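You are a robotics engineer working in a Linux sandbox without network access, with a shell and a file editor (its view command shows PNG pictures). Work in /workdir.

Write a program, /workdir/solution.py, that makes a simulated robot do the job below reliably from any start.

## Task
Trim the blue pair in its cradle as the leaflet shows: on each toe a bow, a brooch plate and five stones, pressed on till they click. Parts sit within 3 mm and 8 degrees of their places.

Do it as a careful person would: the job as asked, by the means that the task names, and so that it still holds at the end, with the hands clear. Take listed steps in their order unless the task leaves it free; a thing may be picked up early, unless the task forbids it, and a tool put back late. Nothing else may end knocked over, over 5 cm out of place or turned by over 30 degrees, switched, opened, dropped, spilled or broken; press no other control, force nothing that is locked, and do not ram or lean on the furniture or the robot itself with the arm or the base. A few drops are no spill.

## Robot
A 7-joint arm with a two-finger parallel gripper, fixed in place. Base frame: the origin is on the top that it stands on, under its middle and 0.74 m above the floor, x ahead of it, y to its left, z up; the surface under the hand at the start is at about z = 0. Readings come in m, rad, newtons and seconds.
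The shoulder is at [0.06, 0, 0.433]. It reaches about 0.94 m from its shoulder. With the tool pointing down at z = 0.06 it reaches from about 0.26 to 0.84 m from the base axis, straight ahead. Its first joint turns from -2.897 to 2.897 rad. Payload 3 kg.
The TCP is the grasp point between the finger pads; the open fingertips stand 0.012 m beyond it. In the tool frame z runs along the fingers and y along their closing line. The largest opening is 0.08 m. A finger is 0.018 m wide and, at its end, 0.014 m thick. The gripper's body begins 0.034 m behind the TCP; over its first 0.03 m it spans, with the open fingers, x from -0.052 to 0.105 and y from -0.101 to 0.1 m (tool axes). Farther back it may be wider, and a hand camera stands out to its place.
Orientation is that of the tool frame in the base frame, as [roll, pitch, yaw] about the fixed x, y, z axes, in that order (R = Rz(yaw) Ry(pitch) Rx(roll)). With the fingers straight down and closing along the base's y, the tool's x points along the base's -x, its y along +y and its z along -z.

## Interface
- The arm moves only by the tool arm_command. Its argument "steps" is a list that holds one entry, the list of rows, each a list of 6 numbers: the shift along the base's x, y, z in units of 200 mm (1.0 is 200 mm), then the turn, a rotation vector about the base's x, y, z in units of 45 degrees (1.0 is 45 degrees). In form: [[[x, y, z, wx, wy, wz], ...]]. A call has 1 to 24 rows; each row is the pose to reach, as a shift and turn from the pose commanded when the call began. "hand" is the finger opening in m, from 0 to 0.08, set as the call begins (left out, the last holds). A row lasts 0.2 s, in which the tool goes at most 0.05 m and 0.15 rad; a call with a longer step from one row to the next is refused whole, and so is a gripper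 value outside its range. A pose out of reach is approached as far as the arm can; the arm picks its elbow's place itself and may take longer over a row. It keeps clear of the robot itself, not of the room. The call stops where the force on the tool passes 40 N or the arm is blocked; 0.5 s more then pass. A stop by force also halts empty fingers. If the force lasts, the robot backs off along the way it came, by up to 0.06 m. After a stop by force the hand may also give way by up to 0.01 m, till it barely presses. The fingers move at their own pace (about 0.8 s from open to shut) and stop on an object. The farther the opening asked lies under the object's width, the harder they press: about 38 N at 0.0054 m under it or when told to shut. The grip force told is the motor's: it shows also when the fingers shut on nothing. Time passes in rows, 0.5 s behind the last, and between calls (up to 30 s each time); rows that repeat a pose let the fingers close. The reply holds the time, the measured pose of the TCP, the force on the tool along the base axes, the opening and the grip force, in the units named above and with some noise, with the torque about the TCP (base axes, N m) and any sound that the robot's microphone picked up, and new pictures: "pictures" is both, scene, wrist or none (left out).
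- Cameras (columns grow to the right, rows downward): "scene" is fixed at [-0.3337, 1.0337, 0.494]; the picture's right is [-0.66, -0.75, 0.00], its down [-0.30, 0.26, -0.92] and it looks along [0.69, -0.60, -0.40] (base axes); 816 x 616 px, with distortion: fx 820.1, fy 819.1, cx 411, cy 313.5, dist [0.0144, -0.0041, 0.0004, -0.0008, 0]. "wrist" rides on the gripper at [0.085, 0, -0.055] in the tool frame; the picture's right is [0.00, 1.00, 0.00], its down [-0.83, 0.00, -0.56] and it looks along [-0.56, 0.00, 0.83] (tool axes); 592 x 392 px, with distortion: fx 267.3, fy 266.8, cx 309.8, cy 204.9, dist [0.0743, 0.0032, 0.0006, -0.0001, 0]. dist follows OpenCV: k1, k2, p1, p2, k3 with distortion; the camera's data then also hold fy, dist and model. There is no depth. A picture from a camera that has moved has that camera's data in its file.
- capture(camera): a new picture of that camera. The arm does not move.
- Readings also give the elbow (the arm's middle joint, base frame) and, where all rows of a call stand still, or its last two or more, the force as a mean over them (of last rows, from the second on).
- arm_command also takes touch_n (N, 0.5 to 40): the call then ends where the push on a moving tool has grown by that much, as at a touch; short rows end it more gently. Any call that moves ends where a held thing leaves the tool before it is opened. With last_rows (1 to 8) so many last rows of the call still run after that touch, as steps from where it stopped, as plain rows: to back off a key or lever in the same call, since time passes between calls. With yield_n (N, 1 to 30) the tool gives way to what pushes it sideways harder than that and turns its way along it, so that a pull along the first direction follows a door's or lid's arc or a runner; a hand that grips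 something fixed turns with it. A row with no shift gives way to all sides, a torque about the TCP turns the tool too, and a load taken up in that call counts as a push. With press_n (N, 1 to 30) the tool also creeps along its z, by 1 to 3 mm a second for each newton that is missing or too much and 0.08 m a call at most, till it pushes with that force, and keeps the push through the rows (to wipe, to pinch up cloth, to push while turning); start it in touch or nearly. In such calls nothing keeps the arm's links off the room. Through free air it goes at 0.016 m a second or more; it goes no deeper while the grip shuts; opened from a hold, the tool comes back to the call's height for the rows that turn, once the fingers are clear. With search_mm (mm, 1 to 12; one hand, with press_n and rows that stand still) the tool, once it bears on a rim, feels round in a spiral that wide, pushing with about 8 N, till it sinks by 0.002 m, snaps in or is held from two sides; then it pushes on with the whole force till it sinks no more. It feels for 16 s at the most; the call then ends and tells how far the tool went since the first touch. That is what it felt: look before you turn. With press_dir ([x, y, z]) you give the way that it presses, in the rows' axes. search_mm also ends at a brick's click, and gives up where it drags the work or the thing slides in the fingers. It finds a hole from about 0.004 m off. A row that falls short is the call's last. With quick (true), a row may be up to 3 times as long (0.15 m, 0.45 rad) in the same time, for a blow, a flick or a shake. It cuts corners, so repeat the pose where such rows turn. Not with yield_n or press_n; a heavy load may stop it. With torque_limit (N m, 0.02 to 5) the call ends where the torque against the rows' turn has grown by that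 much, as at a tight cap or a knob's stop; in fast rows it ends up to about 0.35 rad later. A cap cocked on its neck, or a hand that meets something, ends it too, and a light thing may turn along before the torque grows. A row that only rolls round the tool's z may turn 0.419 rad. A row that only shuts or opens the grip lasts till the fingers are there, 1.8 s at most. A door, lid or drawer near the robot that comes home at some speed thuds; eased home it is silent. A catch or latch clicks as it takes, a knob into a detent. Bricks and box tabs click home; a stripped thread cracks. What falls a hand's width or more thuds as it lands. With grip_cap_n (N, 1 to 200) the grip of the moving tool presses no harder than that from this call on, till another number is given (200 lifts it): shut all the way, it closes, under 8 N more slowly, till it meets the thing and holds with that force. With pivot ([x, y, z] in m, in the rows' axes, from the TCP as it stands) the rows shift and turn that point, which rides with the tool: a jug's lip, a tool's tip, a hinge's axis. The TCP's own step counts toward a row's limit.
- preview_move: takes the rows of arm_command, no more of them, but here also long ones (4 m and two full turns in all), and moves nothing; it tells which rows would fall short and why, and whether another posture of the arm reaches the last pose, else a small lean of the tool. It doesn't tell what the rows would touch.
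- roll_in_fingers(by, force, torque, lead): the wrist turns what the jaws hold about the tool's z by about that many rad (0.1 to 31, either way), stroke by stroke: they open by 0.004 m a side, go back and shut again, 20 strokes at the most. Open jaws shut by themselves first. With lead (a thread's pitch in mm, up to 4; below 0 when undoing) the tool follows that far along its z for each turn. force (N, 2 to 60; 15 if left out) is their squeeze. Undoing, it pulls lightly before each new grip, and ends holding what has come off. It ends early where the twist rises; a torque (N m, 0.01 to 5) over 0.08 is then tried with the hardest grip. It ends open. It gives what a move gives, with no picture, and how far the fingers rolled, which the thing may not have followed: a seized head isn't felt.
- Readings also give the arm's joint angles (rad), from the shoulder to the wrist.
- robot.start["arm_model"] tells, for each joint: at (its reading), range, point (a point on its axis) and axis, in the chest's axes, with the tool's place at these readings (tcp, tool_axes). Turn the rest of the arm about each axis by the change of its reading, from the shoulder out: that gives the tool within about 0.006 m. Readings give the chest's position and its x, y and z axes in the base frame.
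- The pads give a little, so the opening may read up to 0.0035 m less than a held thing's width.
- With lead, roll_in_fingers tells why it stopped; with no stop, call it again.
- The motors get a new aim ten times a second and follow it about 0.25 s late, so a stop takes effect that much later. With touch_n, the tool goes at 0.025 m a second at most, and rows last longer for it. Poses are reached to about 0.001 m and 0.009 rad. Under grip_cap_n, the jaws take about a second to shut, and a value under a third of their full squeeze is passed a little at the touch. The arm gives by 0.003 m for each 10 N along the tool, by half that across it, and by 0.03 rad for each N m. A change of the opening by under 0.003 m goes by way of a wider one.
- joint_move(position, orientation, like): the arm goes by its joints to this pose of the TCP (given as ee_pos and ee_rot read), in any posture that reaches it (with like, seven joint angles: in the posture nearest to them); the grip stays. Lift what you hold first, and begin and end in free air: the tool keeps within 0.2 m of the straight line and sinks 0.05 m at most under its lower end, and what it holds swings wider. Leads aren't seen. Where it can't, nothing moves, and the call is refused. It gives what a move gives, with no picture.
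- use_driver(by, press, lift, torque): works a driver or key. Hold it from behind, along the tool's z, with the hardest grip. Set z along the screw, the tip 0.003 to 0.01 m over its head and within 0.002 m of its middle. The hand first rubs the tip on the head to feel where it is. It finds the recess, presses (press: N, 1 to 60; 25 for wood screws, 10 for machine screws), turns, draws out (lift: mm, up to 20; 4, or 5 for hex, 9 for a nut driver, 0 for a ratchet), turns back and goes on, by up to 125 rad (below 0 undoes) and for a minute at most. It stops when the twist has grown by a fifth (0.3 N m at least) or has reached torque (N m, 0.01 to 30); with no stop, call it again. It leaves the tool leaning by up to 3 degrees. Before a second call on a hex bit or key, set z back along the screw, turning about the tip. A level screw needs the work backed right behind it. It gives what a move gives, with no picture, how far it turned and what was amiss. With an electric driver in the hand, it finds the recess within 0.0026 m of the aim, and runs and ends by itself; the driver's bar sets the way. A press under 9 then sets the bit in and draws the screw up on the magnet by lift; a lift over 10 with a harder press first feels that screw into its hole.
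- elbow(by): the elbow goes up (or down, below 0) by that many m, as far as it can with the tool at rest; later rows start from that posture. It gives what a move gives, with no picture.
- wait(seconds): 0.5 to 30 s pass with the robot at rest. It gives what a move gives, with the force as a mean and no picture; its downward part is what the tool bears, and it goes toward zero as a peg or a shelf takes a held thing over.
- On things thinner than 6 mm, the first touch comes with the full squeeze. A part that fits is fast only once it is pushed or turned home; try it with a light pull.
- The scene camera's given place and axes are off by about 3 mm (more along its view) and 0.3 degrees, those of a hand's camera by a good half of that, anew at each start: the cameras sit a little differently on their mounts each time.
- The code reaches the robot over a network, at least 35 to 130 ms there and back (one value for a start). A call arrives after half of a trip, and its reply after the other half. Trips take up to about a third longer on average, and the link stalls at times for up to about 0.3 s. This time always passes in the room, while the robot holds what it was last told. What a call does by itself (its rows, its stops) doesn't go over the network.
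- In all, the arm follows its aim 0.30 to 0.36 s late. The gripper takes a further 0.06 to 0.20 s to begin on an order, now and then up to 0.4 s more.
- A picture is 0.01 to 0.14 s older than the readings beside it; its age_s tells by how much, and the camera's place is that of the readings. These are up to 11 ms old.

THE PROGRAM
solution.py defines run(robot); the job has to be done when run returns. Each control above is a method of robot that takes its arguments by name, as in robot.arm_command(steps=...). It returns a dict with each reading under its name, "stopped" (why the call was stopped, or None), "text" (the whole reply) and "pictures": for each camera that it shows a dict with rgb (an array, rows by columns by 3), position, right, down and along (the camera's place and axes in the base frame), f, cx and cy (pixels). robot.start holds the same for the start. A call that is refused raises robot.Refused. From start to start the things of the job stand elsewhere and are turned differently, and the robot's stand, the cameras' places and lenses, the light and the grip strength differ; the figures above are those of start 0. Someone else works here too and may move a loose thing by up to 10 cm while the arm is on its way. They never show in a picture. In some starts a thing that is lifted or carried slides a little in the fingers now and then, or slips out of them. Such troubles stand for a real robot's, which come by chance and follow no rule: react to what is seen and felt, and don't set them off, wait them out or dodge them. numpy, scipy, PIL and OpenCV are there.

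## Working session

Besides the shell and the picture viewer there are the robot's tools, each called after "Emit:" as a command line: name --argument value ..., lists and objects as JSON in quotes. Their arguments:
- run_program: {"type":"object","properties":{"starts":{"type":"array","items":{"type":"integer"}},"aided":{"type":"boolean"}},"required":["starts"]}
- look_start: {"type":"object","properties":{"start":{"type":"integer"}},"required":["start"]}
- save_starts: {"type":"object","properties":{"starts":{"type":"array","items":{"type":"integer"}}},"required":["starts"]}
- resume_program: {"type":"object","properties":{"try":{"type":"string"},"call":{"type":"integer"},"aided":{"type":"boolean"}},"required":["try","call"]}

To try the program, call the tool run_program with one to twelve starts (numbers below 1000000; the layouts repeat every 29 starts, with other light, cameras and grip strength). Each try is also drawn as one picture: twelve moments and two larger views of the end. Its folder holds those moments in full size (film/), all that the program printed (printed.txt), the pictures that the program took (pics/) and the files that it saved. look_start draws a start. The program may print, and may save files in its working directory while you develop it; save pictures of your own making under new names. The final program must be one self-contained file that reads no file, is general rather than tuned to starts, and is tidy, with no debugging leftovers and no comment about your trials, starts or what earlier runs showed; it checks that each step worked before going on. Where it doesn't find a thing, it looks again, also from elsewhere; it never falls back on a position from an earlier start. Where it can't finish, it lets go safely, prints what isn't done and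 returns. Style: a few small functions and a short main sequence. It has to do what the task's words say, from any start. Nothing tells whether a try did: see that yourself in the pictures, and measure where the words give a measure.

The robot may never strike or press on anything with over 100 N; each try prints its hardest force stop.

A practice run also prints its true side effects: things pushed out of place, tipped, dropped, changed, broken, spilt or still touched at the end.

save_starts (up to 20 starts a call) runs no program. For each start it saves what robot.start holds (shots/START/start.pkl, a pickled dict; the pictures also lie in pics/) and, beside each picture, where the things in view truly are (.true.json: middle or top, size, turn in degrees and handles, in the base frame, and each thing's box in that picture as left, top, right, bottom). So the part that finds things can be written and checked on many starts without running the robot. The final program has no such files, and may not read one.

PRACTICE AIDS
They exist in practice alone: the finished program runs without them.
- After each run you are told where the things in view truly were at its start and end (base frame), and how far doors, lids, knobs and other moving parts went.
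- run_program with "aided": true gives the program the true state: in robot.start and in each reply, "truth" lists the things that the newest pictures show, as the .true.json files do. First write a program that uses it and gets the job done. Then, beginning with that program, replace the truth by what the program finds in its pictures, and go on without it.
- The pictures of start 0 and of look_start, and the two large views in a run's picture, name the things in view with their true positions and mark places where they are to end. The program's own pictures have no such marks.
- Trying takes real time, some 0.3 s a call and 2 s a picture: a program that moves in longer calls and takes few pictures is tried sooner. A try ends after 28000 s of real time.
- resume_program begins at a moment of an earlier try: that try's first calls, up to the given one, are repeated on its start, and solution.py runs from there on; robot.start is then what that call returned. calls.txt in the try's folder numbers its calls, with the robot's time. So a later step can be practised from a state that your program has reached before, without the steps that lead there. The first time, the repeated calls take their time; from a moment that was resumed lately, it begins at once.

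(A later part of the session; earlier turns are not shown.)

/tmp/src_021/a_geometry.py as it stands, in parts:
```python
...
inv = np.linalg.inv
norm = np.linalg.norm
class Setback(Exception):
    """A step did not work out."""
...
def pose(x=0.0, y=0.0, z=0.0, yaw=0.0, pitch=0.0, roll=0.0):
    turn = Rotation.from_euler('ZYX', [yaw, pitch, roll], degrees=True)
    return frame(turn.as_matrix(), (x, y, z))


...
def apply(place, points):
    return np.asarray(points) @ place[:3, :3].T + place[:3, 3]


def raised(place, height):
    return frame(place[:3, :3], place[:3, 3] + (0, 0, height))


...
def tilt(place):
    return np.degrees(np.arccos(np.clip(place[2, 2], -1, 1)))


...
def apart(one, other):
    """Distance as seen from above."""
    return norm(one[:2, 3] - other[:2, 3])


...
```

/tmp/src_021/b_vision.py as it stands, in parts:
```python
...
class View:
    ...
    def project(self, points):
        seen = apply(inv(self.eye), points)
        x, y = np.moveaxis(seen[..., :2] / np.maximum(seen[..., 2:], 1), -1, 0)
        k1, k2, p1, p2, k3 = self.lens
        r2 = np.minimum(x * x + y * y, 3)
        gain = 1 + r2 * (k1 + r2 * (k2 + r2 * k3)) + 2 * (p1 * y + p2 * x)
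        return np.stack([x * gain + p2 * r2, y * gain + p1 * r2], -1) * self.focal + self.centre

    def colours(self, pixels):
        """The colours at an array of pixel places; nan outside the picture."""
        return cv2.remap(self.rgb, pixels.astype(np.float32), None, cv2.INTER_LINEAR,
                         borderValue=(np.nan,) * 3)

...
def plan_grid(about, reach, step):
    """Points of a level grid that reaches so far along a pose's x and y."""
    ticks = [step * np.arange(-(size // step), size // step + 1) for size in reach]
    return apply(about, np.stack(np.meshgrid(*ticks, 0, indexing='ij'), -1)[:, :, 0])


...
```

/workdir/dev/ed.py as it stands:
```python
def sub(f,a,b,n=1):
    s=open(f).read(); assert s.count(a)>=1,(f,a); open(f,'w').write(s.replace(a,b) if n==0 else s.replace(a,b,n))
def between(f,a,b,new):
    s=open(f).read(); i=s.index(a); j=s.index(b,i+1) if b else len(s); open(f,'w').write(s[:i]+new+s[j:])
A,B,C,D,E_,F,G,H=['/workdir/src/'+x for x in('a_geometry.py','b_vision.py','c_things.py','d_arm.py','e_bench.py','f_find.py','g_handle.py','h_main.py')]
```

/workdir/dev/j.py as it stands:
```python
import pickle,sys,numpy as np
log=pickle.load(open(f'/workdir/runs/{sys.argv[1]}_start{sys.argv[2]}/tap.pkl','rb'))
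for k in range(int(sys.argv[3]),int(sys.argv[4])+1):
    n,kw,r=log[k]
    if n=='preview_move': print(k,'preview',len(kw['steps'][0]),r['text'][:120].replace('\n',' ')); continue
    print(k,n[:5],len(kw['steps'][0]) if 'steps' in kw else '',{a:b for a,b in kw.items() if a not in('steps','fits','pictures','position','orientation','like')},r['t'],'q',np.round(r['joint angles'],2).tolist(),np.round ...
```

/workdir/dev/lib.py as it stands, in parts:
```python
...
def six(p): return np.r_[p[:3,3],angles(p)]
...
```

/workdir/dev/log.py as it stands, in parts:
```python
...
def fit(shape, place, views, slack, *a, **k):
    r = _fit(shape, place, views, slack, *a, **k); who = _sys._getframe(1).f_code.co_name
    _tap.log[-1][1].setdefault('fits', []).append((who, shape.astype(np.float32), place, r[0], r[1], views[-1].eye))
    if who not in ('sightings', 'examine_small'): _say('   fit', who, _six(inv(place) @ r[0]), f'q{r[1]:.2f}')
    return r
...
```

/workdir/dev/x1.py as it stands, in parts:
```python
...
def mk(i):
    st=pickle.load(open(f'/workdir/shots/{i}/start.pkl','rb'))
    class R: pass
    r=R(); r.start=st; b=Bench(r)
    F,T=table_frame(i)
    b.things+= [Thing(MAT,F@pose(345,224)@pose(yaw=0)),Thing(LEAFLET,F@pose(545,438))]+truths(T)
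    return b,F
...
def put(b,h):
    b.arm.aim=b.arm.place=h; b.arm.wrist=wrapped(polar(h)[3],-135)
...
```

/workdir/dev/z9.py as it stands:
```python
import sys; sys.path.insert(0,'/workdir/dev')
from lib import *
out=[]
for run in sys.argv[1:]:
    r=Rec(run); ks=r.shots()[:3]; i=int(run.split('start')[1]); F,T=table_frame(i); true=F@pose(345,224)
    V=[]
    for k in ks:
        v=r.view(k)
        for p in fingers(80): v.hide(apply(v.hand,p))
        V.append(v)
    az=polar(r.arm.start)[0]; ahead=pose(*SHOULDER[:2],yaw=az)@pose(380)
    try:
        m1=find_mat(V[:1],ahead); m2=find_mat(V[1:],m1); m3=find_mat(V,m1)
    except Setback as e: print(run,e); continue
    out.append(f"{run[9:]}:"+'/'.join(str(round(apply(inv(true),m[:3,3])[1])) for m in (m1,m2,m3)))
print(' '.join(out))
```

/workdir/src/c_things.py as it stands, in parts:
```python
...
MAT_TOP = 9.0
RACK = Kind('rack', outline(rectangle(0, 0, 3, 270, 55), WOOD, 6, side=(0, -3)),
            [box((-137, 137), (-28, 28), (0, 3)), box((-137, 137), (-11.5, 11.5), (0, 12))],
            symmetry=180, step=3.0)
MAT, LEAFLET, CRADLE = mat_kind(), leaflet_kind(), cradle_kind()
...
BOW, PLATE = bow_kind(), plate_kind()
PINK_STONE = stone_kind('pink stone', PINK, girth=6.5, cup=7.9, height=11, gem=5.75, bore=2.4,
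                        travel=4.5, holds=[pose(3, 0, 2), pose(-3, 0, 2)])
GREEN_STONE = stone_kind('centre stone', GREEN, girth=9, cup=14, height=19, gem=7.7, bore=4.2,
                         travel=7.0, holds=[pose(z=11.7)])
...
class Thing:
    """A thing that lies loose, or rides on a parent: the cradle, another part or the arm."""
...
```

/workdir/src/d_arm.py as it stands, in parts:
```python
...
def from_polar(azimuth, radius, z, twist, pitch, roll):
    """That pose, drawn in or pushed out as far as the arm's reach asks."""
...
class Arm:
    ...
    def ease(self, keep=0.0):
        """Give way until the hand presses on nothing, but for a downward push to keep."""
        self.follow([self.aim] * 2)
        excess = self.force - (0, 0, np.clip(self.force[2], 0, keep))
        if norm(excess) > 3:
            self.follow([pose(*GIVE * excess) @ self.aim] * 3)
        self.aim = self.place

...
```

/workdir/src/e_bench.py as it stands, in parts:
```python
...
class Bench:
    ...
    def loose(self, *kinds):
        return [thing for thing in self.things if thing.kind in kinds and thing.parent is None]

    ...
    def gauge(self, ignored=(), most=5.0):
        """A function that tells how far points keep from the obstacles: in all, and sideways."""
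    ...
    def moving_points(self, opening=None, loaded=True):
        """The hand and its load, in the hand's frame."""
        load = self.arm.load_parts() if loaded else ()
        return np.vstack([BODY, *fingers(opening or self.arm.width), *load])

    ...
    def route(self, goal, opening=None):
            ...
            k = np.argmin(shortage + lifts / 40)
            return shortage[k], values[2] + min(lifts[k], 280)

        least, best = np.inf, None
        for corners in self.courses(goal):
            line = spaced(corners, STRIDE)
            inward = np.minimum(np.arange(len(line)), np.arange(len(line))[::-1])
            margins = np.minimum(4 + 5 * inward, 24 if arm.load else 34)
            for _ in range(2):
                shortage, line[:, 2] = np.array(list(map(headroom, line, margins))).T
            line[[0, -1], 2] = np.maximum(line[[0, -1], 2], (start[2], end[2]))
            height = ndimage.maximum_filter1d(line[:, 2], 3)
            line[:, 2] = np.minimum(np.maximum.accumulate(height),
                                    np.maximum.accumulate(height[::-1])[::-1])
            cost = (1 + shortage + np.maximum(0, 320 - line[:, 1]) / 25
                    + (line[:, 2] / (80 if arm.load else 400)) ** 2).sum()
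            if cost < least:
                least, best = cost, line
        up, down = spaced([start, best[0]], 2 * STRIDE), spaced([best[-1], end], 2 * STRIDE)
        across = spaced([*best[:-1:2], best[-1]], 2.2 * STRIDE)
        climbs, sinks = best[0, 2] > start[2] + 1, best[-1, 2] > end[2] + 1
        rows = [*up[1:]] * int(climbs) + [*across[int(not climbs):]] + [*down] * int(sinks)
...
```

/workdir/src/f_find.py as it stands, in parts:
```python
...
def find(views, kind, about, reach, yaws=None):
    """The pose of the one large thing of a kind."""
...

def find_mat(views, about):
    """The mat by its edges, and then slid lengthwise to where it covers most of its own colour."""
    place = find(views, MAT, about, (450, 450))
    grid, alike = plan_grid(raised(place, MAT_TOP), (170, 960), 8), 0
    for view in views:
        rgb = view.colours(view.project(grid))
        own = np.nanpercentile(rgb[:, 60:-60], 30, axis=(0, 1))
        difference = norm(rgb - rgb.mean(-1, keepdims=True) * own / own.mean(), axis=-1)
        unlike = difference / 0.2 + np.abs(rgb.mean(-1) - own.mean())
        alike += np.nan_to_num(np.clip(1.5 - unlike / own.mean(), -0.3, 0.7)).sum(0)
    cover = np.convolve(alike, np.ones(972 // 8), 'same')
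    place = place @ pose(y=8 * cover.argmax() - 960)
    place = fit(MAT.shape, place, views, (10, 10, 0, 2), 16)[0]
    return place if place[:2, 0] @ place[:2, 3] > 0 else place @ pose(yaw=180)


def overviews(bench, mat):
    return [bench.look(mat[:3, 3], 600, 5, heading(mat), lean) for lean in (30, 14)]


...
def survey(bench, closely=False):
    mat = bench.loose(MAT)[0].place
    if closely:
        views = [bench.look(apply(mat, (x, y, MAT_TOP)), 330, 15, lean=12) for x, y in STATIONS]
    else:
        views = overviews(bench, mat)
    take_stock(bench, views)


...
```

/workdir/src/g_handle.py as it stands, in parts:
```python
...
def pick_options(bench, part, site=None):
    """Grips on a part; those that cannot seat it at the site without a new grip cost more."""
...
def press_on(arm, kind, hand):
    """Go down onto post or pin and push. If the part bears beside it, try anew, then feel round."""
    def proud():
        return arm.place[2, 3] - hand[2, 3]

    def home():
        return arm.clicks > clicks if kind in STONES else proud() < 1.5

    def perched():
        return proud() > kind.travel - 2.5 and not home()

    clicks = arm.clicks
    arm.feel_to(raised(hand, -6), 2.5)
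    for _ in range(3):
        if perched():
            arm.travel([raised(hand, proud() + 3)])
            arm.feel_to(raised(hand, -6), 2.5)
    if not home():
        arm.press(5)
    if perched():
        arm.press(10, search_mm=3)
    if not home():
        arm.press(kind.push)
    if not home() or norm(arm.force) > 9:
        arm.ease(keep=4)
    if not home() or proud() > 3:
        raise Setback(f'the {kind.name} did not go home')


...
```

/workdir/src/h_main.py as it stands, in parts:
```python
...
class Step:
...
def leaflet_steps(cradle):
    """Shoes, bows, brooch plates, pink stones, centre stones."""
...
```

```bash
cd /workdir; cat > dev/e27.py <<'EOF'
import sys; sys.path.insert(0,'/workdir/dev')
from ed import *
between(F,'def find_mat(','def overviews(','''def find_mat(views, about):
    place = find(views, MAT, about, (450, 450))
    return place if place[:2, 0] @ place[:2, 3] > 0 else place @ pose(yaw=180)


def centre_mat(views, place):
    """Slide the mat lengthwise to where it covers most of its own colour."""
    grid, alike = plan_grid(raised(place, MAT_TOP), (170, 960), 8), 0
    for view in views:
        rgb = view.colours(view.project(grid))
        own = np.nanpercentile(rgb[:, 60:-60], 30, axis=(0, 1))
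        difference = norm(rgb - rgb.mean(-1, keepdims=True) * own / own.mean(), axis=-1)
        unlike = difference / 0.2 + np.abs(rgb.mean(-1) - own.mean())
        alike += np.nan_to_num(np.clip(1.5 - unlike / own.mean(), -0.3, 0.7)).sum(0)
    cover = np.convolve(alike, np.ones(972 // 8), 'same')
    return fit(MAT.shape, place @ pose(y=8 * cover.argmax() - 960), views, (10, 10, 0, 2), 16)[0]


''')
sub(F,'''    views = overviews(bench, mat)
    mat = find_mat(views, mat)
''','''    for _ in range(2):
        guess, views = mat, overviews(bench, mat)
        mat = centre_mat(views, find_mat(views, guess))
        if apart(mat, guess) < 40:
            break
''')
sub(G,'''    if not home() or norm(arm.force) > 9:
        arm.ease(keep=4)
    if not home() or proud() > 3:
        raise Setback(f'the {kind.name} did not go home')
''','''    if not home():
        arm.ease()
        raise Setback(f'the {kind.name} did not go home')
    if norm(arm.force) > 9:
        arm.ease(keep=4)
''')
EOF
python3 dev/e27.py; sed -i 's/m2=find_mat(V\[1:\],m1); m3=find_mat(V,m1)/m2=centre_mat(V[1:],find_mat(V[1:],m1)); m3=m2/; s/(m1,m2,m3)/(m1,m2)/' dev/z9.py
time python3 dev/z9.py $(ls runs | grep -E "^02[3-6]_")
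grep -n -E "no room to grip|SETBACK" runs/026_start34/out.txt runs/026_start0/out.txt | head -30; cat dev/x1.py
```

```text
34:-12/2 37:-8/-8 38:-4/-5 40:-3/0 45:0/-4 50:-2/-5 56:-1/3 57:0/1 32:0/-5 34:-12/1 37:-9/-8 40:-3/0 42:-6/-5 46:0/-11 50:-3/-4 54:-8/5 57:17/0 32:-1/-5 34:-11/1 37:-8/-8 40:-3/0 42:-5/-4 46:1/-11 50:-3/-5 54:-7/4 57:1/1 0:-9/1 10:-3/0 12:-15/-3 14:-159/-7 18:-9/-6 2:-2/-6 20:-6/-6 23:-12/0 32:-1/-4 34:-12/2
runs/026_start34/out.txt:98:[151 331] SETBACK in seat the brooch plate has slipped out
runs/026_start34/out.txt:114:[177 397] SETBACK in seat the brooch plate has slipped out
runs/026_start34/out.txt:127:[191 444] SETBACK in pick the hand finds no room to grip the brooch plate
runs/026_start34/out.txt:128:[191 444] PRINT Setback: the hand finds no room to grip the brooch plate
runs/026_start34/out.txt:140:[220 530] SETBACK in pick the hand finds no room to grip the brooch plate
runs/026_start34/out.txt:141:[220 530] PRINT Setback: the hand finds no room to grip the brooch plate
runs/026_start34/out.txt:153:[234 580] SETBACK in pick the hand finds no room to grip the brooch plate
runs/026_start34/out.txt:154:[234 580] PRINT Setback: the hand finds no room to grip the brooch plate
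runs/026_start34/out.txt:166:[248 628] SETBACK in pick the hand finds no room to grip the brooch plate
runs/026_start34/out.txt:167:[248 628] PRINT Setback: the hand finds no room to grip the brooch plate
runs/026_start34/out.txt:179:[277 710] SETBACK in pick the hand finds no room to grip the brooch plate
runs/026_start34/out.txt:180:[277 710] PRINT Setback: the hand finds no room to grip the brooch plate
runs/026_start34/out.txt:192:[291 754] SETBACK in pick the hand finds no room to grip the brooch plate
runs/026_start34/out.txt:193:[291 754] PRINT Setback: the hand finds no room to grip the brooch plate
runs/026_start34/out.txt:205:[305 798] SETBACK in pick the hand finds no room to grip the brooch plate
runs/026_start34/out.txt:206:[305 798] PRINT Setback: the hand finds no room to grip the brooch plate
runs/026_start0/out.txt:78:[113 248] SETBACK in seat the bow has slipped out
runs/026_start0/out.txt:91:[137 310] SETBACK in pick the bow is not between the fingers as it should be
runs/026_start0/out.txt:125:[190 427] SETBACK in seat the brooch plate has slipped out
runs/026_start0/out.txt:160:[240 534] SETBACK in seat the brooch plate has slipped out
runs/026_start0/out.txt:174:[256 590] SETBACK in pick the hand finds no room to grip the brooch plate
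runs/026_start0/out.txt:175:[256 590] PRINT Setback: the hand finds no room to grip the brooch plate
runs/026_start0/out.txt:187:[270 640] SETBACK in pick the hand finds no room to grip the brooch plate
runs/026_start0/out.txt:188:[270 640] PRINT Setback: the hand finds no room to grip the brooch plate
runs/026_start0/out.txt:200:[299 719] SETBACK in pick the hand finds no room to grip the brooch plate
runs/026_start0/out.txt:201:[299 719] PRINT Setback: the hand finds no room to grip the brooch plate
runs/026_start0/out.txt:213:[313 771] SETBACK in pick the hand finds no room to grip the brooch plate
runs/026_start0/out.txt:214:[313 771] PRINT Setback: the hand finds no room to grip the brooch plate
runs/026_start0/out.txt:226:[327 816] SETBACK in pick the hand finds no room to grip the brooch plate
runs/026_start0/out.txt:227:[327 816] PRINT Setback: the hand finds no room to grip the brooch plate
import sys; sys.path.insert(0,'/workdir/dev')
from lib import *
rng=np.random.default_rng(0)
def mk(i):
    st=pickle.load(open(f'/workdir/shots/{i}/start.pkl','rb'))
    class R: pass
    r=R(); r.start=st; b=Bench(r)
    F,T=table_frame(i)
    b.things+= [Thing(MAT,F@pose(345,224)@pose(yaw=0)),Thing(LEAFLET,F@pose(545,438))]+truths(T)
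    return b,F
def steps(b,path):
    P=[b.arm.aim]+path
    return max(norm(p[:3,3]-q[:3,3]) for p,q in zip(P,P[1:])), max(np.radians(norm(turn_between(p,q))) for p,q in zip(P,P[1:]))
def worst(b,path):
    c=b.gauge((),40); pts=b.moving_points(); P=[b.arm.aim]+path
    return min(c(apply(blend(p,q,s),pts))[0] for p,q in zip(P,P[1:]) for s in (0.25,0.5,0.75,1))
def put(b,h):
    b.arm.aim=b.arm.place=h; b.arm.wrist=wrapped(polar(h)[3],-135)
if __name__=='__main__':
  for i in map(int,sys.argv[1:]):
    b,F=mk(i); cr=b.loose(CRADLE)[0]; cst=Step('c',CRADLE); cst.part=cr
    out=[]
    for s in leaflet_steps(cst):
        
        if not b.loose(s.kind): continue
        part=b.loose(s.kind)[0]; site=s.host.part.place@s.slot; t=time.time()
        try:
            _,hand,op=next(b.ranked(pick_options(b,part,site),0.3,5,ignored=[part]))
        except StopIteration: print(i,s.name,'NO GRIP'); b.forget([part]); continue
        t1=time.time(); b.arm.width=80
        hover=raised(hand,12 + 0.25 * part.kind.radius + 8 * (part.kind is GREEN_STONE))
        p=b.route(hover,op); s1=steps(b,p); b.arm.width=op; w1=worst(b,p); n1=len(p)
        put(b,hand); b.arm.width=op-15 ; part.hand_to(b.arm); b.arm.load=part; put(b,raised(hand,25))
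        o=next(seat_options(b,s.kind,inv(part.local),site,b.arm.width),None)
        if o is None: print(i,s.name,'NO SEAT'); break
        t2=time.time(); hv=raised(o[1],s.kind.travel+6); p=b.route(hv); t3=time.time(); s2=steps(b,p); w2=worst(b,p)
        print(i,s.name[:14],f'opt {t1-t:.1f}s | go n{n1} {s1[0]:.0f} {s1[1]:.2f} clr {w1:.0f} | carry n{len(p)} {s2[0]:.0f} {s2[1]:.2f} clr {w2:.0f} zmax {max(h[2,3] for h in p):.0f} {t3-t2:.1f}s')
        put(b,hv); q=b.route(hv); assert len(q), 'empty'
        part.parent=s.host.part; part.local=s.slot; s.part=part; b.arm.load=None; put(b,raised(o[1],50))
real	1m32.117s
user	1m10.379s
sys	0m2.471s
```

```bash
cd /workdir; sed -n 98,128p runs/026_start34/out.txt | cut -c1-420; echo; sed -n 160,176p runs/026_start0/out.txt | cut -c1-420
```

```text
[151 331] SETBACK in seat the brooch plate has slipped out
[151 331] PRINT Setback: the brooch plate has slipped out
[155 337]     joint_move [0.962, -0.14, 0.016, 2.515, 0.012, 0.766, -0.792] [0.962, -0.141, 0.017, 2.52, 0.012, 0.763, -0.792]
[155 337] recover  
[161 345]    fit take_stock [0.7, 0.1, 0.0, -0.0, 0.0, 0.0] q0.70
[161 345]    fit take_stock [-0.1, -0.8, 0.0, 0.1, 0.0, 0.0] q0.74
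[161 345]    fit find [1.5, 1.2, 0.0, -0.0, 0.0, 0.0] q0.68
[161 345] take_stock mat [344, 264, 0] -0 s1.00; leafl [545, 487, 0] -0 s1.00; cradl [375, 270, 9] -0 s1.00; rack [338, 627, 9] -0 s0.72; brooc [369, 483, 9] 68 s0.98; brooc [445, 628, 21] 89 s0.79; centr [241, 722, 9] -0 s1.83; centr [173, 445, 9] -0 s1.65; pink  [302, 693, 9] -0 s1.53; pink  [204, 404, 9] -0 s1.52; pink  [357, 717, 9] -0 s1.49; pink  [252, 446, 9] -0 s1.43; pink  [172, 589, 9] -0 s1.41; pink  [452,
[163 374]    fit <genexpr> [0.7, 0.5, 0.0, 7.6, 0.0, 0.0] q0.93
[163 374]    fit <genexpr> [0.8, 0.4, 0.0, -0.4, 0.0, 0.0] q0.92
[163 374]    fit <genexpr> [0.8, 0.3, 0.0, -8.4, 0.0, 0.0] q0.93
[165 379] sightings [('brooc', [369.1, 484.8, 11.6], 0, 1.86)] 
[165 379] locate ('brooch plate', [369.1, 484.8, 9.0, 62.4, 0.0, 0.0]) 
[171 389]    fit see_load [0.8, 0.5, 0.7, -0.4, 0.8, 0.1] q0.75
[172 391] pick ([0.0, 0.0, 12.4, -90.0, 0.0, 0.0], 'w', 36.5, 'polar', [57.0, 573.0, 47.0, -85.0, 0.0, 0.0], 'grip', 32.7) 
[175 394] DROP brooch plate [224.5, 438.3, 56.3, 119.4, -0.2, -0.2]
[177 397] SETBACK in seat the brooch plate has slipped out
[177 397] PRINT Setback: the brooch plate has slipped out
[181 404]     joint_move [0.84, -0.15, 0.368, 2.519, 0.072, 0.771, -0.84] [1.133, -0.145, 0.07, 2.522, 0.016, 0.763, -0.799]
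[181 404] recover  
[187 413]    fit take_stock [0.3, 1.1, 0.0, -0.0, 0.0, 0.0] q0.68
[187 413]    fit take_stock [0.5, 0.4, 0.0, 0.0, 0.0, 0.0] q0.73
[187 413]    fit find [1.4, 0.7, 0.0, -0.1, 0.0, 0.0] q0.69
[187 413] take_stock mat [344, 265, 0] -0 s1.00; leafl [545, 487, 0] 0 s1.00; cradl [375, 270, 9] -0 s1.00; rack [339, 628, 9] 178 s0.73; brooc [223, 439, 9] 26 s1.00; brooc [446, 629, 21] 89 s0.77; centr [239, 721, 9] -0 s1.87; centr [173, 444, 9] -0 s1.76; pink  [355, 718, 9] -0 s1.53; pink  [305, 694, 9] -0 s1.53; pink  [252, 447, 9] -0 s1.52; pink  [204, 405, 9] -0 s1.50; pink  [172, 590, 9] -0 s1.47; pink  [405,
[189 440]    fit <genexpr> [-0.2, 0.2, 0.0, 7.6, 0.0, 0.0] q0.95
[189 440]    fit <genexpr> [-0.1, 0.3, 0.0, -0.4, 0.0, 0.0] q0.95
[189 440]    fit <genexpr> [-0.1, 0.3, 0.0, -8.4, 0.0, 0.0] q0.95
[191 444] sightings [('brooc', [224.4, 438.7, 11.6], 0, 1.9)] 
[191 444] locate ('brooch plate', [224.4, 438.7, 9.0, 29.3, 0.0, 0.0]) 
[191 444] SETBACK in pick the hand finds no room to grip the brooch plate
[191 444] PRINT Setback: the hand finds no room to grip the brooch plate

[240 534] SETBACK in seat the brooch plate has slipped out
[240 534] PRINT Setback: the brooch plate has slipped out
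[244 544]     joint_move [-1.119, 0.284, 2.103, 2.513, -0.342, 0.806, -0.532] [0.963, -0.14, 0.026, 2.519, 0.005, 0.766, -0.791]
[244 544] recover  
[250 552]    fit take_stock [0.4, -0.8, 0.0, -0.1, 0.0, 0.0] q0.67
[250 552]    fit take_stock [-0.3, -0.1, 0.0, -0.1, 0.0, 0.0] q0.76
[250 552]    fit find [1.4, 0.4, 0.0, -0.0, 0.0, 0.0] q0.68
[250 552] take_stock mat [345, 323, 0] 0 s1.00; leafl [544, 539, 0] 0 s1.00; cradl [375, 320, 9] 0 s1.00; rack [339, 677, 9] 0 s0.72; brooc [364, 476, 9] 5 s0.98; centr [97, 634, 0] -0 s1.63; centr [459, 566, 9] -0 s1.62; pink  [202, 762, 9] -0 s1.56; pink  [230, 754, 9] -0 s1.51; pink  [186, 570, 9] -0 s1.49; pink  [337, 464, 9] -0 s1.45; pink  [172, 700, 9] -0 s1.41; pink  [335, 542, 9] -0 s1.37; pink  [457, 474, 9
[252 583]    fit <genexpr> [0.5, 0.4, 0.0, 8.6, 0.0, 0.0] q0.92
[252 583]    fit <genexpr> [0.6, 0.3, 0.0, 0.6, 0.0, 0.0] q0.93
[252 583]    fit <genexpr> [0.6, 0.2, 0.0, -7.4, 0.0, 0.0] q0.93
[254 586] sightings [] 
[256 590] sightings [('brooc', [364.3, 475.7, 11.6], 0, 1.85)] 
[256 590] locate ('brooch plate', [364.3, 475.7, 9.0, 0.9, 0.0, 0.0]) 
[256 590] SETBACK in pick the hand finds no room to grip the brooch plate
[256 590] PRINT Setback: the hand finds no room to grip the brooch plate
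[260 598]     joint_move [0.56, -0.159, 0.45, 2.524, 0.105, 0.761, -0.862] [0.963, -0.143, 0.042, 2.524, 0.014, 0.757, -0.798]
```

```bash
cd /workdir; grep "^\[187 413\] take_stock" runs/026_start34/out.txt;  grep "^\[250 552\] take_stock" runs/026_start0/out.txt; grep -n -E "joint_move|elbow|SETBACK|pick " runs/026_start32/out.txt | cut -c1-220 | head -40
```

```text
[187 413] take_stock mat [344, 265, 0] -0 s1.00; leafl [545, 487, 0] 0 s1.00; cradl [375, 270, 9] -0 s1.00; rack [339, 628, 9] 178 s0.73; brooc [223, 439, 9] 26 s1.00; brooc [446, 629, 21] 89 s0.77; centr [239, 721, 9] -0 s1.87; centr [173, 444, 9] -0 s1.76; pink  [355, 718, 9] -0 s1.53; pink  [305, 694, 9] -0 s1.53; pink  [252, 447, 9] -0 s1.52; pink  [204, 405, 9] -0 s1.50; pink  [172, 590, 9] -0 s1.47; pink  [405, 439, 9] -0 s1.40; pink  [453, 449, 9] -0 s1.33; pink  [445, 545, 9] -0 s1.02; pink  [357, 706, 9] -0 s0.44; pink  [303, 682, 9] -0 s0.44; pink  [176, 580, 9] -0 s0.38 (23s)
[250 552] take_stock mat [345, 323, 0] 0 s1.00; leafl [544, 539, 0] 0 s1.00; cradl [375, 320, 9] 0 s1.00; rack [339, 677, 9] 0 s0.72; brooc [364, 476, 9] 5 s0.98; centr [97, 634, 0] -0 s1.63; centr [459, 566, 9] -0 s1.62; pink  [202, 762, 9] -0 s1.56; pink  [230, 754, 9] -0 s1.51; pink  [186, 570, 9] -0 s1.49; pink  [337, 464, 9] -0 s1.45; pink  [172, 700, 9] -0 s1.41; pink  [335, 542, 9] -0 s1.37; pink  [457, 474, 9] -0 s1.34; pink  [437, 616, 9] -0 s1.33; pink  [204, 752, 9] -0 s0.48; pink  [232, 742, 9] -0 s0.41 (27s)
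20:[35 112] pick ([-0.2, 0.1, 26.3, 150.0, -15.0, 0.0], 'w', 15.5, 'polar', [4.0, 171.0, 60.0, 146.0, -15.0, -0.0], 'grip', 38.9) 
42:[67 166] pick ([86.3, 3.3, 32.2, -0.8, 0.1, -0.0], 'w', 49.6, 'polar', [-30.0, 391.0, 66.0, 29.0, 0.0, 0.0], 'grip', 39.0) 
46:[70 170] SETBACK in seat the arm was stopped: out of reach
66:[91 0] SETBACK in survey the hand finds no room to look
84:[107 0] SETBACK in survey the hand finds no room to look
102:[123 0] SETBACK in survey the hand finds no room to look
106:[127 212]     elbow [-0.145, 0.475, -0.532, 2.126, -2.674, -0.569, 2.075] [-0.145, 0.475, -0.532, 2.124, -2.674, -0.571, 2.075]
107:[128 217]     joint_move [-0.145, 0.475, -0.532, 2.124, -2.674, -0.571, 2.075] [-0.538, -0.143, -0.014, 2.522, -0.002, 0.763, -0.785]
122:[148 274] pick ([86.4, 3.3, 33.0, -0.8, -0.3, -0.0], 'w', 49.3, 'polar', [-31.0, 432.0, 67.0, 31.0, -0.0, -0.0], 'grip', 38.0) 
141:[171 313] pick ([86.2, -3.3, 32.8, 0.8, -0.2, 0.0], 'w', 49.5, 'polar', [-46.0, 484.0, 67.0, -122.0, -0.0, -0.0], 'grip', 38.6) 
156:[197 358] pick ([0.0, -0.2, 13.5, -90.0, -0.3, 0.0], 'w', 15.0, 'polar', [58.0, 448.0, 59.0, 32.0, -0.0, 0.0], 'grip', 38.9) 
158:[202 365] SETBACK in seat the bow has slipped out
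160:[206 373]     joint_move [0.613, -0.161, -0.447, 2.519, -0.098, 0.768, -0.714] [0.237, -0.143, -0.066, 2.522, -0.012, 0.759, -0.773]
171:[225 426] pick ([0.0, 0.8, 13.0, -90.0, 0.1, 0.0], 'w', 14.7, 'polar', [66.0, 416.0, 59.0, 24.0, 0.0, -0.0], 'grip', 39.1) 
182:[241 456] SETBACK in locate no bow was found
184:[245 463]     joint_move [-0.815, -0.133, 0.037, 2.515, 0.0, 0.763, -0.782] [-0.815, -0.141, 0.031, 2.52, 0.012, 0.763, -0.794]
192:[255 508] SETBACK in locate no bow was found
194:[259 516]     joint_move [-1.061, -0.15, 0.332, 2.519, 0.075, 0.764, -0.843] [-0.803, -0.141, 0.073, 2.52, 0.019, 0.763, -0.798]
202:[269 559] SETBACK in locate no bow was found
204:[273 568]     joint_move [-0.18, -0.257, 0.949, 2.522, 0.295, 0.787, -1.004] [0.731, -0.143, 0.031, 2.522, 0.009, 0.761, -0.791]
212:[298 647] SETBACK in locate no bow was found
214:[302 655]     joint_move [1.412, -0.145, -0.188, 2.522, -0.049, 0.764, -0.749] [1.272, -0.141, -0.051, 2.519, -0.017, 0.763, -0.775]
222:[312 698] SETBACK in locate no bow was found
224:[316 705]     joint_move [0.438, -0.147, -0.194, 2.517, -0.038, 0.771, -0.756] [0.311, -0.14, -0.068, 2.517, -0.01, 0.77, -0.777]
232:[327 751] SETBACK in locate no bow was found
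234:[331 759]     joint_move [-0.223, -0.141, -0.187, 2.517, -0.038, 0.764, -0.756] [-0.351, -0.141, -0.061, 2.52, -0.014, 0.764, -0.775]
242:[357 837] SETBACK in locate no bow was found
244:[361 845]     joint_move [1.019, -0.215, -0.867, 2.517, -0.234, 0.777, -0.614] [0.175, -0.141, -0.016, 2.52, 0.002, 0.764, -0.789]
255:[381 909] SETBACK in locate no bow was found
257:[385 917]     joint_move [-0.311, -0.14, -0.098, 2.519, -0.017, 0.761, -0.768] [-0.312, -0.143, -0.098, 2.52, -0.017, 0.763, -0.766]
265:[395 955] SETBACK in locate no bow was found
267:[399 963]     joint_move [0.127, -0.182, 0.747, 2.517, 0.182, 0.761, -0.92] [0.871, -0.145, -0.005, 2.525, 0.0, 0.754, -0.785]
269:[401 966]     joint_move [0.871, -0.138, -0.003, 2.517, -0.003, 0.771, -0.78] [0.871, -0.14, -0.003, 2.517, -0.003, 0.77, -0.782]
```

```bash
cd /workdir; sed -n 8,70p runs/026_start32/out.txt | cut -c1-260; python3 dev/j.py 026 32 28 72
```

```text
[9 12] take_stock mat [346, 22, 0] 0 s1.00; leafl [549, 213, 0] 0 s1.00; cradl [395, -3, 9] -81 s1.00; left  [478, -335, 9] -168 s0.92; right [313, -200, 9] 0 s0.91; rack [339, 376, 9] 0 s0.62; bow [297, 377, 21] 5 s0.98; bow [232, 377, 21] 5 s0.97; brooc [447
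[17 53]    fit calibrate [-2.1, -0.1, -0.0, 0.1, 0.0, 0.0] q0.69
[17 53]    fit calibrate [-0.1, -0.0, -0.0, -0.0, 0.0, 0.0] q0.69
[17 53] calibrate [-86.5, 0.4, 54.8, 90.0, 0.0, 145.7] 
[24 63]    fit take_stock [-0.0, 2.2, 0.0, 0.1, 0.0, 0.0] q0.73
[24 63]    fit take_stock [-0.3, 1.8, 0.0, 0.1, 0.0, 0.0] q0.79
[24 63]    fit find [1.3, 1.3, 0.0, -0.7, 0.0, 0.0] q0.90
[24 63] take_stock mat [346, 24, 0] 0 s1.00; leafl [549, 214, 0] 0 s1.00; cradl [395, 0, 9] -81 s1.00; left  [479, -332, 9] -167 s0.93; right [313, -201, 9] 0 s0.90; rack [339, 378, 9] 0 s0.61; bow [297, 382, 21] 176 s0.98; bow [231, 379, 21] 5 s0.97; brooc [4
[24 63] explore DONE (57s)
[24 63] hemmed_in [232.2, 12.1, 9.0, 0.0, 0.0, 0.0] 
[27 97] sightings [('centr', [231.1, 11.6, 18.5], 0, 2.0)] 
[34 110]    fit see_load [-0.0, -0.3, 0.8, 0.0, 0.0, -0.0] q0.72
[35 112] pick ([-0.2, 0.1, 26.3, 150.0, -15.0, 0.0], 'w', 15.5, 'polar', [4.0, 171.0, 60.0, 146.0, -15.0, -0.0], 'grip', 38.9) 
[39 125]     . stopped in row 10: the force on the tool changed by as much as was ask [] z 35.3 F [0.2, -0.8, 0.0] w 0.0155
[41 129] set_down [429.4, 304.6, 75.2, 120.2, -15.1, 0.1] (4s)
[42 134]     .  ['out of reach, approached as far as the arm can: row 5 (row 5: joint 5, 6 at its end (1 is at the shoulder); sh'] z 165.8 F [-0.7, -1.2, 0.7] w 0.0255
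[43 0]     preview would fall short: row 6, 7, 8, 9, 10, 11, 12, 13, 14 (row 6: joint 6, 7 at its end (1 is at the shou
[44 0]     preview would fall short: row 6, 7, 8, 9, 10, 11, 12, 13 (row 6: joint 6, 7 at its end (1 is at the shoulder
[45 0]     preview would fall short: row 12, 13, 14, 15, 16, 17, 18, 19, 20, 21, 22, 23 (row 12: joint 6, 7 at its end 
[46 0]     preview would fall short: row 13, 14, 15, 16, 17, 18, 19, 20, 21 (row 13: joint 6, 7 at its end (1 is at the
[47 0]     preview would fall short: row 13, 14, 15, 16, 17, 18, 19 (row 13: joint 6, 7 at its end (1 is at the shoulde
[48 0]     preview would fall short: row 13, 14, 15, 16, 17 (row 13: joint 6, 7 at its end (1 is at the shoulder); shor
[49 0]     preview would fall short: row 13, 14, 15 (row 13: joint 6, 7 at its end (1 is at the shoulder); short by 0.0
[52 142]    fit <genexpr> [0.2, -0.3, 0.0, -0.2, 0.0, 0.0] q0.67
[53 144]     .  ['out of reach, approached as far as the arm can: row 1 (row 1: joint 6, 7 at its end (1 is at the shoulder); sh'] z 189.9 F [-0.1, 1.2, 0.7] w 0.0796
[56 149]     .  ['out of reach, approached as far as the arm can: row 3 (row 3: joint 6, 7 at its end (1 is at the shoulder); sh'] z 181.4 F [-0.6, -0.3, 0.2] w 0.0796
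[59 152]    fit fit_shoe [-1.6, 1.8, 0.5, -1.0, -0.3, 1.5] q0.65
[59 152]    fit fit_shoe [-0.1, 0.2, 0.0, -0.1, 0.1, 0.3] q0.65
[59 152]    fit fit_shoe [-1.8, 0.8, 0.7, -0.0, 0.0, 0.2] q0.86
[59 152]    fit fit_shoe [-0.0, -0.0, 0.0, 0.0, 0.0, 0.0] q0.87
[59 152]    fit examine_shoe [0.2, -0.1, 0.0, -0.0, 0.0, 0.0] q0.86
[59 152] locate ('right shoe', [311.6, -200.1, 9.0, 0.1, 0.0, 0.0]) 
[61 155]    fit take_hold [-0.1, 0.1, 0.6, -0.1, 0.0, 0.0] q0.82
[66 164]    fit see_load [-0.2, 0.1, -0.9, 0.3, 0.9, 0.2] q0.89
[67 166] pick ([86.3, 3.3, 32.2, -0.8, 0.1, -0.0], 'w', 49.6, 'polar', [-30.0, 391.0, 66.0, 29.0, 0.0, 0.0], 'grip', 39.0) 
[68 0]     preview would fall short: row 6, 7, 8, 9, 10, 11, 12, 13, 14, 15 (row 6: joint 6, 7 at its end (1 is at the 
[69 168]     .  ['out of reach, approached as far as the arm can: row 4 (row 4: joint 6, 7 at its end (1 is at the shoulder); sh'] z 169.5 F [-0.7, 0.9, -1.2] w 0.0496
[70 170]     .  ['out of reach, approached as far as the arm can: row 4 (row 4: joint 6, 7 at its end (1 is at the shoulder); sh'] z 99.5 F [0.0, 1.1, -1.6] w 0.0496
[70 170] SETBACK in seat the arm was stopped: out of reach
[70 170] PRINT Setback: the arm was stopped: out of reach
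[72 173]     .  ['out of reach, approached as far as the arm can: row 3 (row 3: joint 6, 7 at its end (1 is at the shoulder); sh'] z 111.4 F [1.5, -0.2, -1.2] w 0.0496
[73 175]     .  ['out of reach, approached as far as the arm can: row 5 (row 5: joint 6, 7 at its end (1 is at the shoulder); sh'] z 148.2 F [-0.4, -0.5, -2.5] w 0.0496
[73 175] recover  
[76 181]     . stopped in row 9: the force on the tool changed by as much as was aske [] z 41.6 F [-0.2, -0.3, -0.9] w 0.0496
[78 185] set_down [428.7, -224.2, 80.8, -0.0, 0.2, 0.2] 
[79 187]     .  ['out of reach, approached as far as the arm can: row 4 (row 4: joint 6, 7 at its end (1 is at the shoulder); sh'] z 146.0 F [-0.2, 0.2, -0.1] w 0.0598
[80 0]     preview would fall short: row 3, 4, 5, 6, 7, 8, 9, 10, 11, 12, 13, 14, 15 (row 3: joint 6, 7 at its end (1 i
[81 0]     preview would fall short: row 1, 2, 3, 4, 5, 6, 7, 8, 9, 10, 11, 12, 13, 14 (row 1: joint 6, 7 at its end (1
[82 0]     preview would fall short: row 3, 4, 5, 6, 7, 8, 9, 10, 11, 12, 13, 14, 15 (row 3: joint 6, 7 at its end (1 i
[83 0]     preview would fall short: row 3, 4, 5, 6, 7, 8, 9, 10, 11, 12, 13, 14, 15 (row 3: joint 6, 7 at its end (1 i
[84 0]     preview would fall short: row 1, 2, 3, 4, 5, 6, 7, 8, 9, 10, 11, 12, 13, 14 (row 1: joint 6, 7 at its end (1
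[85 0]     preview would fall short: row 1, 2, 3, 4, 5, 6, 7, 8, 9, 10, 11, 12, 13, 14, 15 (row 1: joint 6, 7 at its en
[86 0]     preview would fall short: row 3, 4, 5, 6, 7, 8, 9, 10, 11, 12, 13, 14, 15, 16 (row 3: joint 6, 7 at its end 
[87 0]     preview would fall short: row 1, 2, 3, 4, 5, 6, 7, 8, 9, 10, 11, 12, 13, 14 (row 1: joint 6, 7 at its end (1
[88 0]     preview would fall short: row 3, 4, 5, 6, 7, 8, 9, 10, 11, 12, 13, 14, 15 (row 3: joint 6, 7 at its end (1 i
[89 0]     preview would fall short: row 3, 4, 5, 6, 7, 8, 9, 10, 11, 12, 13, 14, 15, 16 (row 3: joint 6, 7 at its end 
[90 0]     preview would fall short: row 3, 4, 5, 6, 7, 8, 9, 10, 11, 12, 13, 14, 15, 16 (row 3: joint 6, 7 at its end 
[91 0]     preview would fall short: row 1, 2, 3, 4, 5, 6, 7, 8, 9, 10, 11, 12, 13, 14, 15, 16, 17, 18 (row 1: joint 6,
[91 0] SETBACK in survey the hand finds no room to look
[91 0] PRINT Setback: the hand finds no room to look
[93 193]     .  ['out of reach, approached as far as the arm can: row 3 (row 3: joint 6, 7 at its end (1 is at the shoulder); sh'] z 157.7 F [0.6, 0.1, -0.3] w 0.0598
[94 194]     .  ['out of reach, approached as far as the arm can: row 1 (row 1: joint 6, 7 at its end (1 is at the shoulder); sh'] z 164.8 F [-0.1, -0.7, -0.4] w 0.0598
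[94 194] recover  
28 preview 13 every row is in reach
29 preview 13 every row is in reach
30 arm_c 13 {'hand': 0.033} 102.1 q [-0.91, 0.5, 0.83, 2.56, -0.98, 0.41, -0.78] [477.8, 49.5, 146.9] F [-0.4, -0.5, 1.0] w 0.0333  
31 arm_c 14 {'hand': 0.033} 105.7 q [-1.0, 0.68, 0.43, 2.82, -1.69, 0.3, -1.5] [251.3, 12.7, 56.4] F [0.5, 0.4, -0.1] w 0.0333  
32 arm_c 3 {} 107.1 q [-1.02, 0.68, 0.4, 2.84, -1.82, 0.3, -1.42] [230.6, 12.5, 56.5] F [-0.3, 0.1, -0.3] w 0.0333  
33 arm_c 6 {'touch_n': 4} 109.2 q [-1.02, 0.78, 0.38, 2.78, -1.91, 0.33, -1.35] [230.4, 11.8, 35.2] F [0.1, 0.9, -0.5] w 0.0333  
34 arm_c 2 {'hand': 0.0} 110.5 q [-1.02, 0.78, 0.38, 2.78, -1.91, 0.33, -1.35] [230.7, 11.3, 35.3] F [-0.2, 0.2, 0.1] w 0.0155  
35 arm_c 5 {} 112.4 q [-1.01, 0.66, 0.4, 2.85, -1.81, 0.28, -1.43] [230.1, 12.1, 59.5] F [0.3, 0.4, -0.9] w 0.0155  
36 preview 18 every row is in reach
37 preview 16 every row is in reach
38 arm_c 19 {} 122.0 q [0.54, 0.95, -0.06, 1.75, -2.49, -0.54, 0.97] [428.2, 305.2, 50.8] F [-0.6, -0.5, 0.2] w 0.0155  
39 arm_c 11 {'touch_n': 2} 124.7 q [0.53, 0.99, -0.06, 1.73, -2.48, -0.52, 0.95] [429.1, 304.5, 35.3] F [0.2, -0.8, 0.0] w 0.0155 stopped in row 10: 
40 arm_c 2 {'hand': 0.0255} 126.5 q [0.54, 1.0, -0.07, 1.72, -2.48, -0.54, 0.96] [429.1, 304.5, 35.3] F [1.0, -0.6, -0.8] w 0.0255  
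41 arm_c 7 {} 128.7 q [0.57, 0.9, -0.1, 1.78, -2.48, -0.58, 0.98] [429.4, 304.6, 75.2] F [0.1, -0.3, 0.5] w 0.0255  
42 arm_c 9 {} 134.5 q [0.53, 0.64, 0.04, 1.9, -2.84, -0.57, 1.54] [421.1, 298.6, 165.8] F [-0.7, -1.2, 0.7] w 0.0255  ['out of reach, approached as far as the arm can: row 5 (row 5: joint 5, 6 at its end (1 is at the shoulder); short by 0.037 m and 0.105 rad)']
43 preview 14 would fall short: row 6, 7, 8, 9, 10, 11, 12, 13, 14 (row 6: joint 6, 7 at its end (1 is at the shoulder); short by 0.02
44 preview 13 would fall short: row 6, 7, 8, 9, 10, 11, 12, 13 (row 6: joint 6, 7 at its end (1 is at the shoulder); short by 0.024 m 
45 preview 23 would fall short: row 12, 13, 14, 15, 16, 17, 18, 19, 20, 21, 22, 23 (row 12: joint 6, 7 at its end (1 is at the shoulde
46 preview 21 would fall short: row 13, 14, 15, 16, 17, 18, 19, 20, 21 (row 13: joint 6, 7 at its end (1 is at the shoulder); short by
47 preview 19 would fall short: row 13, 14, 15, 16, 17, 18, 19 (row 13: joint 6, 7 at its end (1 is at the shoulder); short by 0.014 m
48 preview 17 would fall short: row 13, 14, 15, 16, 17 (row 13: joint 6, 7 at its end (1 is at the shoulder); short by 0.007 m and 0.0
49 preview 15 would fall short: row 13, 14, 15 (row 13: joint 6, 7 at its end (1 is at the shoulder); short by 0.006 m and 0.052 rad; 
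50 preview 13 every row is in reach
51 preview 13 every row is in reach
52 arm_c 15 {'hand': 0.08} 142.3 q [0.87, 0.5, -1.0, 2.45, -2.3, -0.57, 2.06] [396.2, 24.4, 188.9] F [0.0, 0.3, -0.5] w 0.0796  
53 arm_c 7 {} 144.4 q [0.88, 0.5, -1.0, 2.44, -2.3, -0.57, 2.06] [396.0, 24.4, 189.9] F [-0.1, 1.2, 0.7] w 0.0796  ['out of reach, approached as far as the arm can: row 1 (row 1: joint 6, 7 at its end (1 is at the shoulder); short by 0.014 m and 0.0 rad)']
54 preview 9 every row is in reach
55 arm_c 11 {'hand': 0.08} 147.7 q [-0.0, 0.64, -0.71, 2.21, -2.33, -0.57, 1.8] [395.2, -202.8, 149.6] F [0.7, 0.5, -0.3] w 0.0796  
56 arm_c 8 {} 149.3 q [-0.1, 0.52, -0.56, 2.17, -2.63, -0.57, 2.07] [399.7, -204.8, 181.4] F [-0.6, -0.3, 0.2] w 0.0796  ['out of reach, approached as far as the arm can: row 3 (row 3: joint 6, 7 at its end (1 is at the shoulder); short by 0.019 m and 0.017 rad)']
57 preview 4 every row is in reach
58 preview 4 every row is in reach
59 arm_c 6 {'hand': 0.08} 151.9 q [-0.16, 0.5, -0.62, 2.39, -2.41, -0.44, 1.73] [336.0, -201.4, 148.7] F [-0.1, 1.0, -0.1] w 0.0796  
60 preview 5 every row is in reach
61 arm_c 7 {'hand': 0.065} 155.1 q [-0.17, 0.73, -0.52, 2.19, -2.26, -0.44, 1.74] [396.1, -196.2, 90.1] F [-1.8, 1.0, -0.3] w 0.0647  
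62 arm_c 3 {} 156.6 q [-0.16, 0.73, -0.53, 2.19, -2.26, -0.45, 1.74] [396.6, -197.1, 91.0] F [-0.6, -0.2, 0.7] w 0.0647  
63 arm_c 3 {} 158.0 q [-0.16, 0.73, -0.53, 2.19, -2.26, -0.45, 1.75] [397.3, -197.0, 90.9] F [0.2, 0.4, 0.4] w 0.0647  
64 arm_c 13 {'touch_n': 4} 161.3 q [-0.27, 0.83, -0.42, 2.14, -2.17, -0.37, 1.66] [398.8, -196.1, 42.6] F [-0.1, 0.5, 0.6] w 0.0647  
65 arm_c 3 {} 162.8 q [-0.27, 0.83, -0.41, 2.15, -2.16, -0.36, 1.65] [398.0, -196.6, 41.2] F [0.4, 0.1, 1.3] w 0.0647  
66 arm_c 2 {'hand': 0.0} 164.3 q [-0.27, 0.83, -0.42, 2.15, -2.16, -0.37, 1.65] [397.9, -196.8, 41.2] F [-0.8, -1.4, 2.4] w 0.0497  
67 arm_c 5 {} 166.2 q [-0.2, 0.78, -0.48, 2.17, -2.19, -0.41, 1.68] [397.8, -196.1, 66.5] F [0.8, -0.1, -1.4] w 0.0496  
68 preview 15 would fall short: row 6, 7, 8, 9, 10, 11, 12, 13, 14, 15 (row 6: joint 6, 7 at its end (1 is at the shoulder); short by 
69 arm_c 9 {} 168.4 q [-0.21, 0.58, -0.42, 2.06, -2.72, -0.57, 2.08] [424.6, -211.3, 169.5] F [-0.7, 0.9, -1.2] w 0.0496  ['out of reach, approached as far as the arm can: row 4 (row 4: joint 6, 7 at its end (1 is at the shoulder); short by 0.011 m and 0.017 rad)']
70 arm_c 18 {} 170.4 q [0.04, 0.82, -0.64, 2.05, -2.21, -0.57, 2.07] [456.8, -176.5, 99.5] F [0.0, 1.1, -1.6] w 0.0496  ['out of reach, approached as far as the arm can: row 4 (row 4: joint 6, 7 at its end (1 is at the shoulder); short by 0.005 m and 0.035 rad)']
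71 arm_c 2 {} 171.7 q [0.04, 0.82, -0.64, 2.05, -2.21, -0.57, 2.07] [456.7, -176.6, 99.7] F [0.2, 0.5, -1.6] w 0.0496  
72 arm_c 4 {} 173.1 q [0.05, 0.79, -0.65, 2.07, -2.22, -0.57, 2.06] [455.2, -176.4, 111.4] F [1.5, -0.2, -1.2] w 0.0496  ['out of reach, approached as far as the arm can: row 3 (row 3: joint 6, 7 at its end (1 is at the shoulder); short by 0.008 m and 0.017 rad)']
```

```bash
cd /workdir; cat > dev/z10.py <<'EOF'
import sys; sys.path.insert(0,'/workdir/dev')
from x1 import *
b,F=mk(5); b.things[1:]=[Thing(MAT,pose(344,265)),Thing(LEAFLET,pose(545,487)),Thing(CRADLE,pose(375,270,9)),Thing(RACK,pose(339,628,9))]
cr=b.loose(CRADLE)[0]; cst=Step('c',CRADLE); cst.part=cr; S=leaflet_steps(cst)
for s in S[:4]: s.part=Thing(s.kind,s.slot,s.host.part); b.things.append(s.part)
p=Thing(PLATE,pose(224.4,438.7,9,29.3)); b.things.append(p)
for x,y in ((252,447),(204,405),(405,439)): b.things.append(Thing(PINK_STONE,pose(x,y,9)))
b.things.append(Thing(GREEN_STONE,pose(173,444,9)))
put(b,from_polar(60,450,200,45,0,0))
for c,h,o in pick_options(b,p,S[4].site):
    if tilt(h)<1 and abs((inv(p.place)@h)[2,3]-12.9)<0.1:
        pts=apply(h,b.moving_points(o,False))
        print(round(c),six(inv(p.place)@h),o,[(t.kind.name[:6],round(b.gauge([x for x in b.things if x is not t])(pts)[0],1)) for t in b.things if t is not p and b.gauge([x for x in b.things if x is not t])(pts)[0]<2])
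EOF
python3 dev/z10.py
```

```text
8 [ 0.   0.  12.9  0.   0.   0. ] 52 [('mat', np.float64(0.6)), ('right ', np.float64(-1.1))]
10 [ 0.   0.  12.9  0.   0.   0. ] 44 [('mat', np.float64(0.6)), ('right ', np.float64(-1.1))]
8 [ 0.   0.  12.9 90.   0.   0. ] 52 [('mat', np.float64(0.6)), ('pink s', np.float64(-3.7))]
10 [ 0.   0.  12.9 90.   0.   0. ] 44 [('mat', np.float64(0.6)), ('pink s', np.float64(-3.6))]
8 [  0.    0.   12.9 180.    0.    0. ] 52 [('mat', np.float64(0.6)), ('right ', np.float64(-1.1))]
10 [  0.    0.   12.9 180.    0.    0. ] 44 [('mat', np.float64(0.6)), ('right ', np.float64(-1.1))]
8 [  0.    0.   12.9 -90.    0.    0. ] 52 [('mat', np.float64(0.6)), ('pink s', np.float64(-3.7))]
10 [  0.    0.   12.9 -90.    0.    0. ] 44 [('mat', np.float64(0.6)), ('pink s', np.float64(-3.6))]
```

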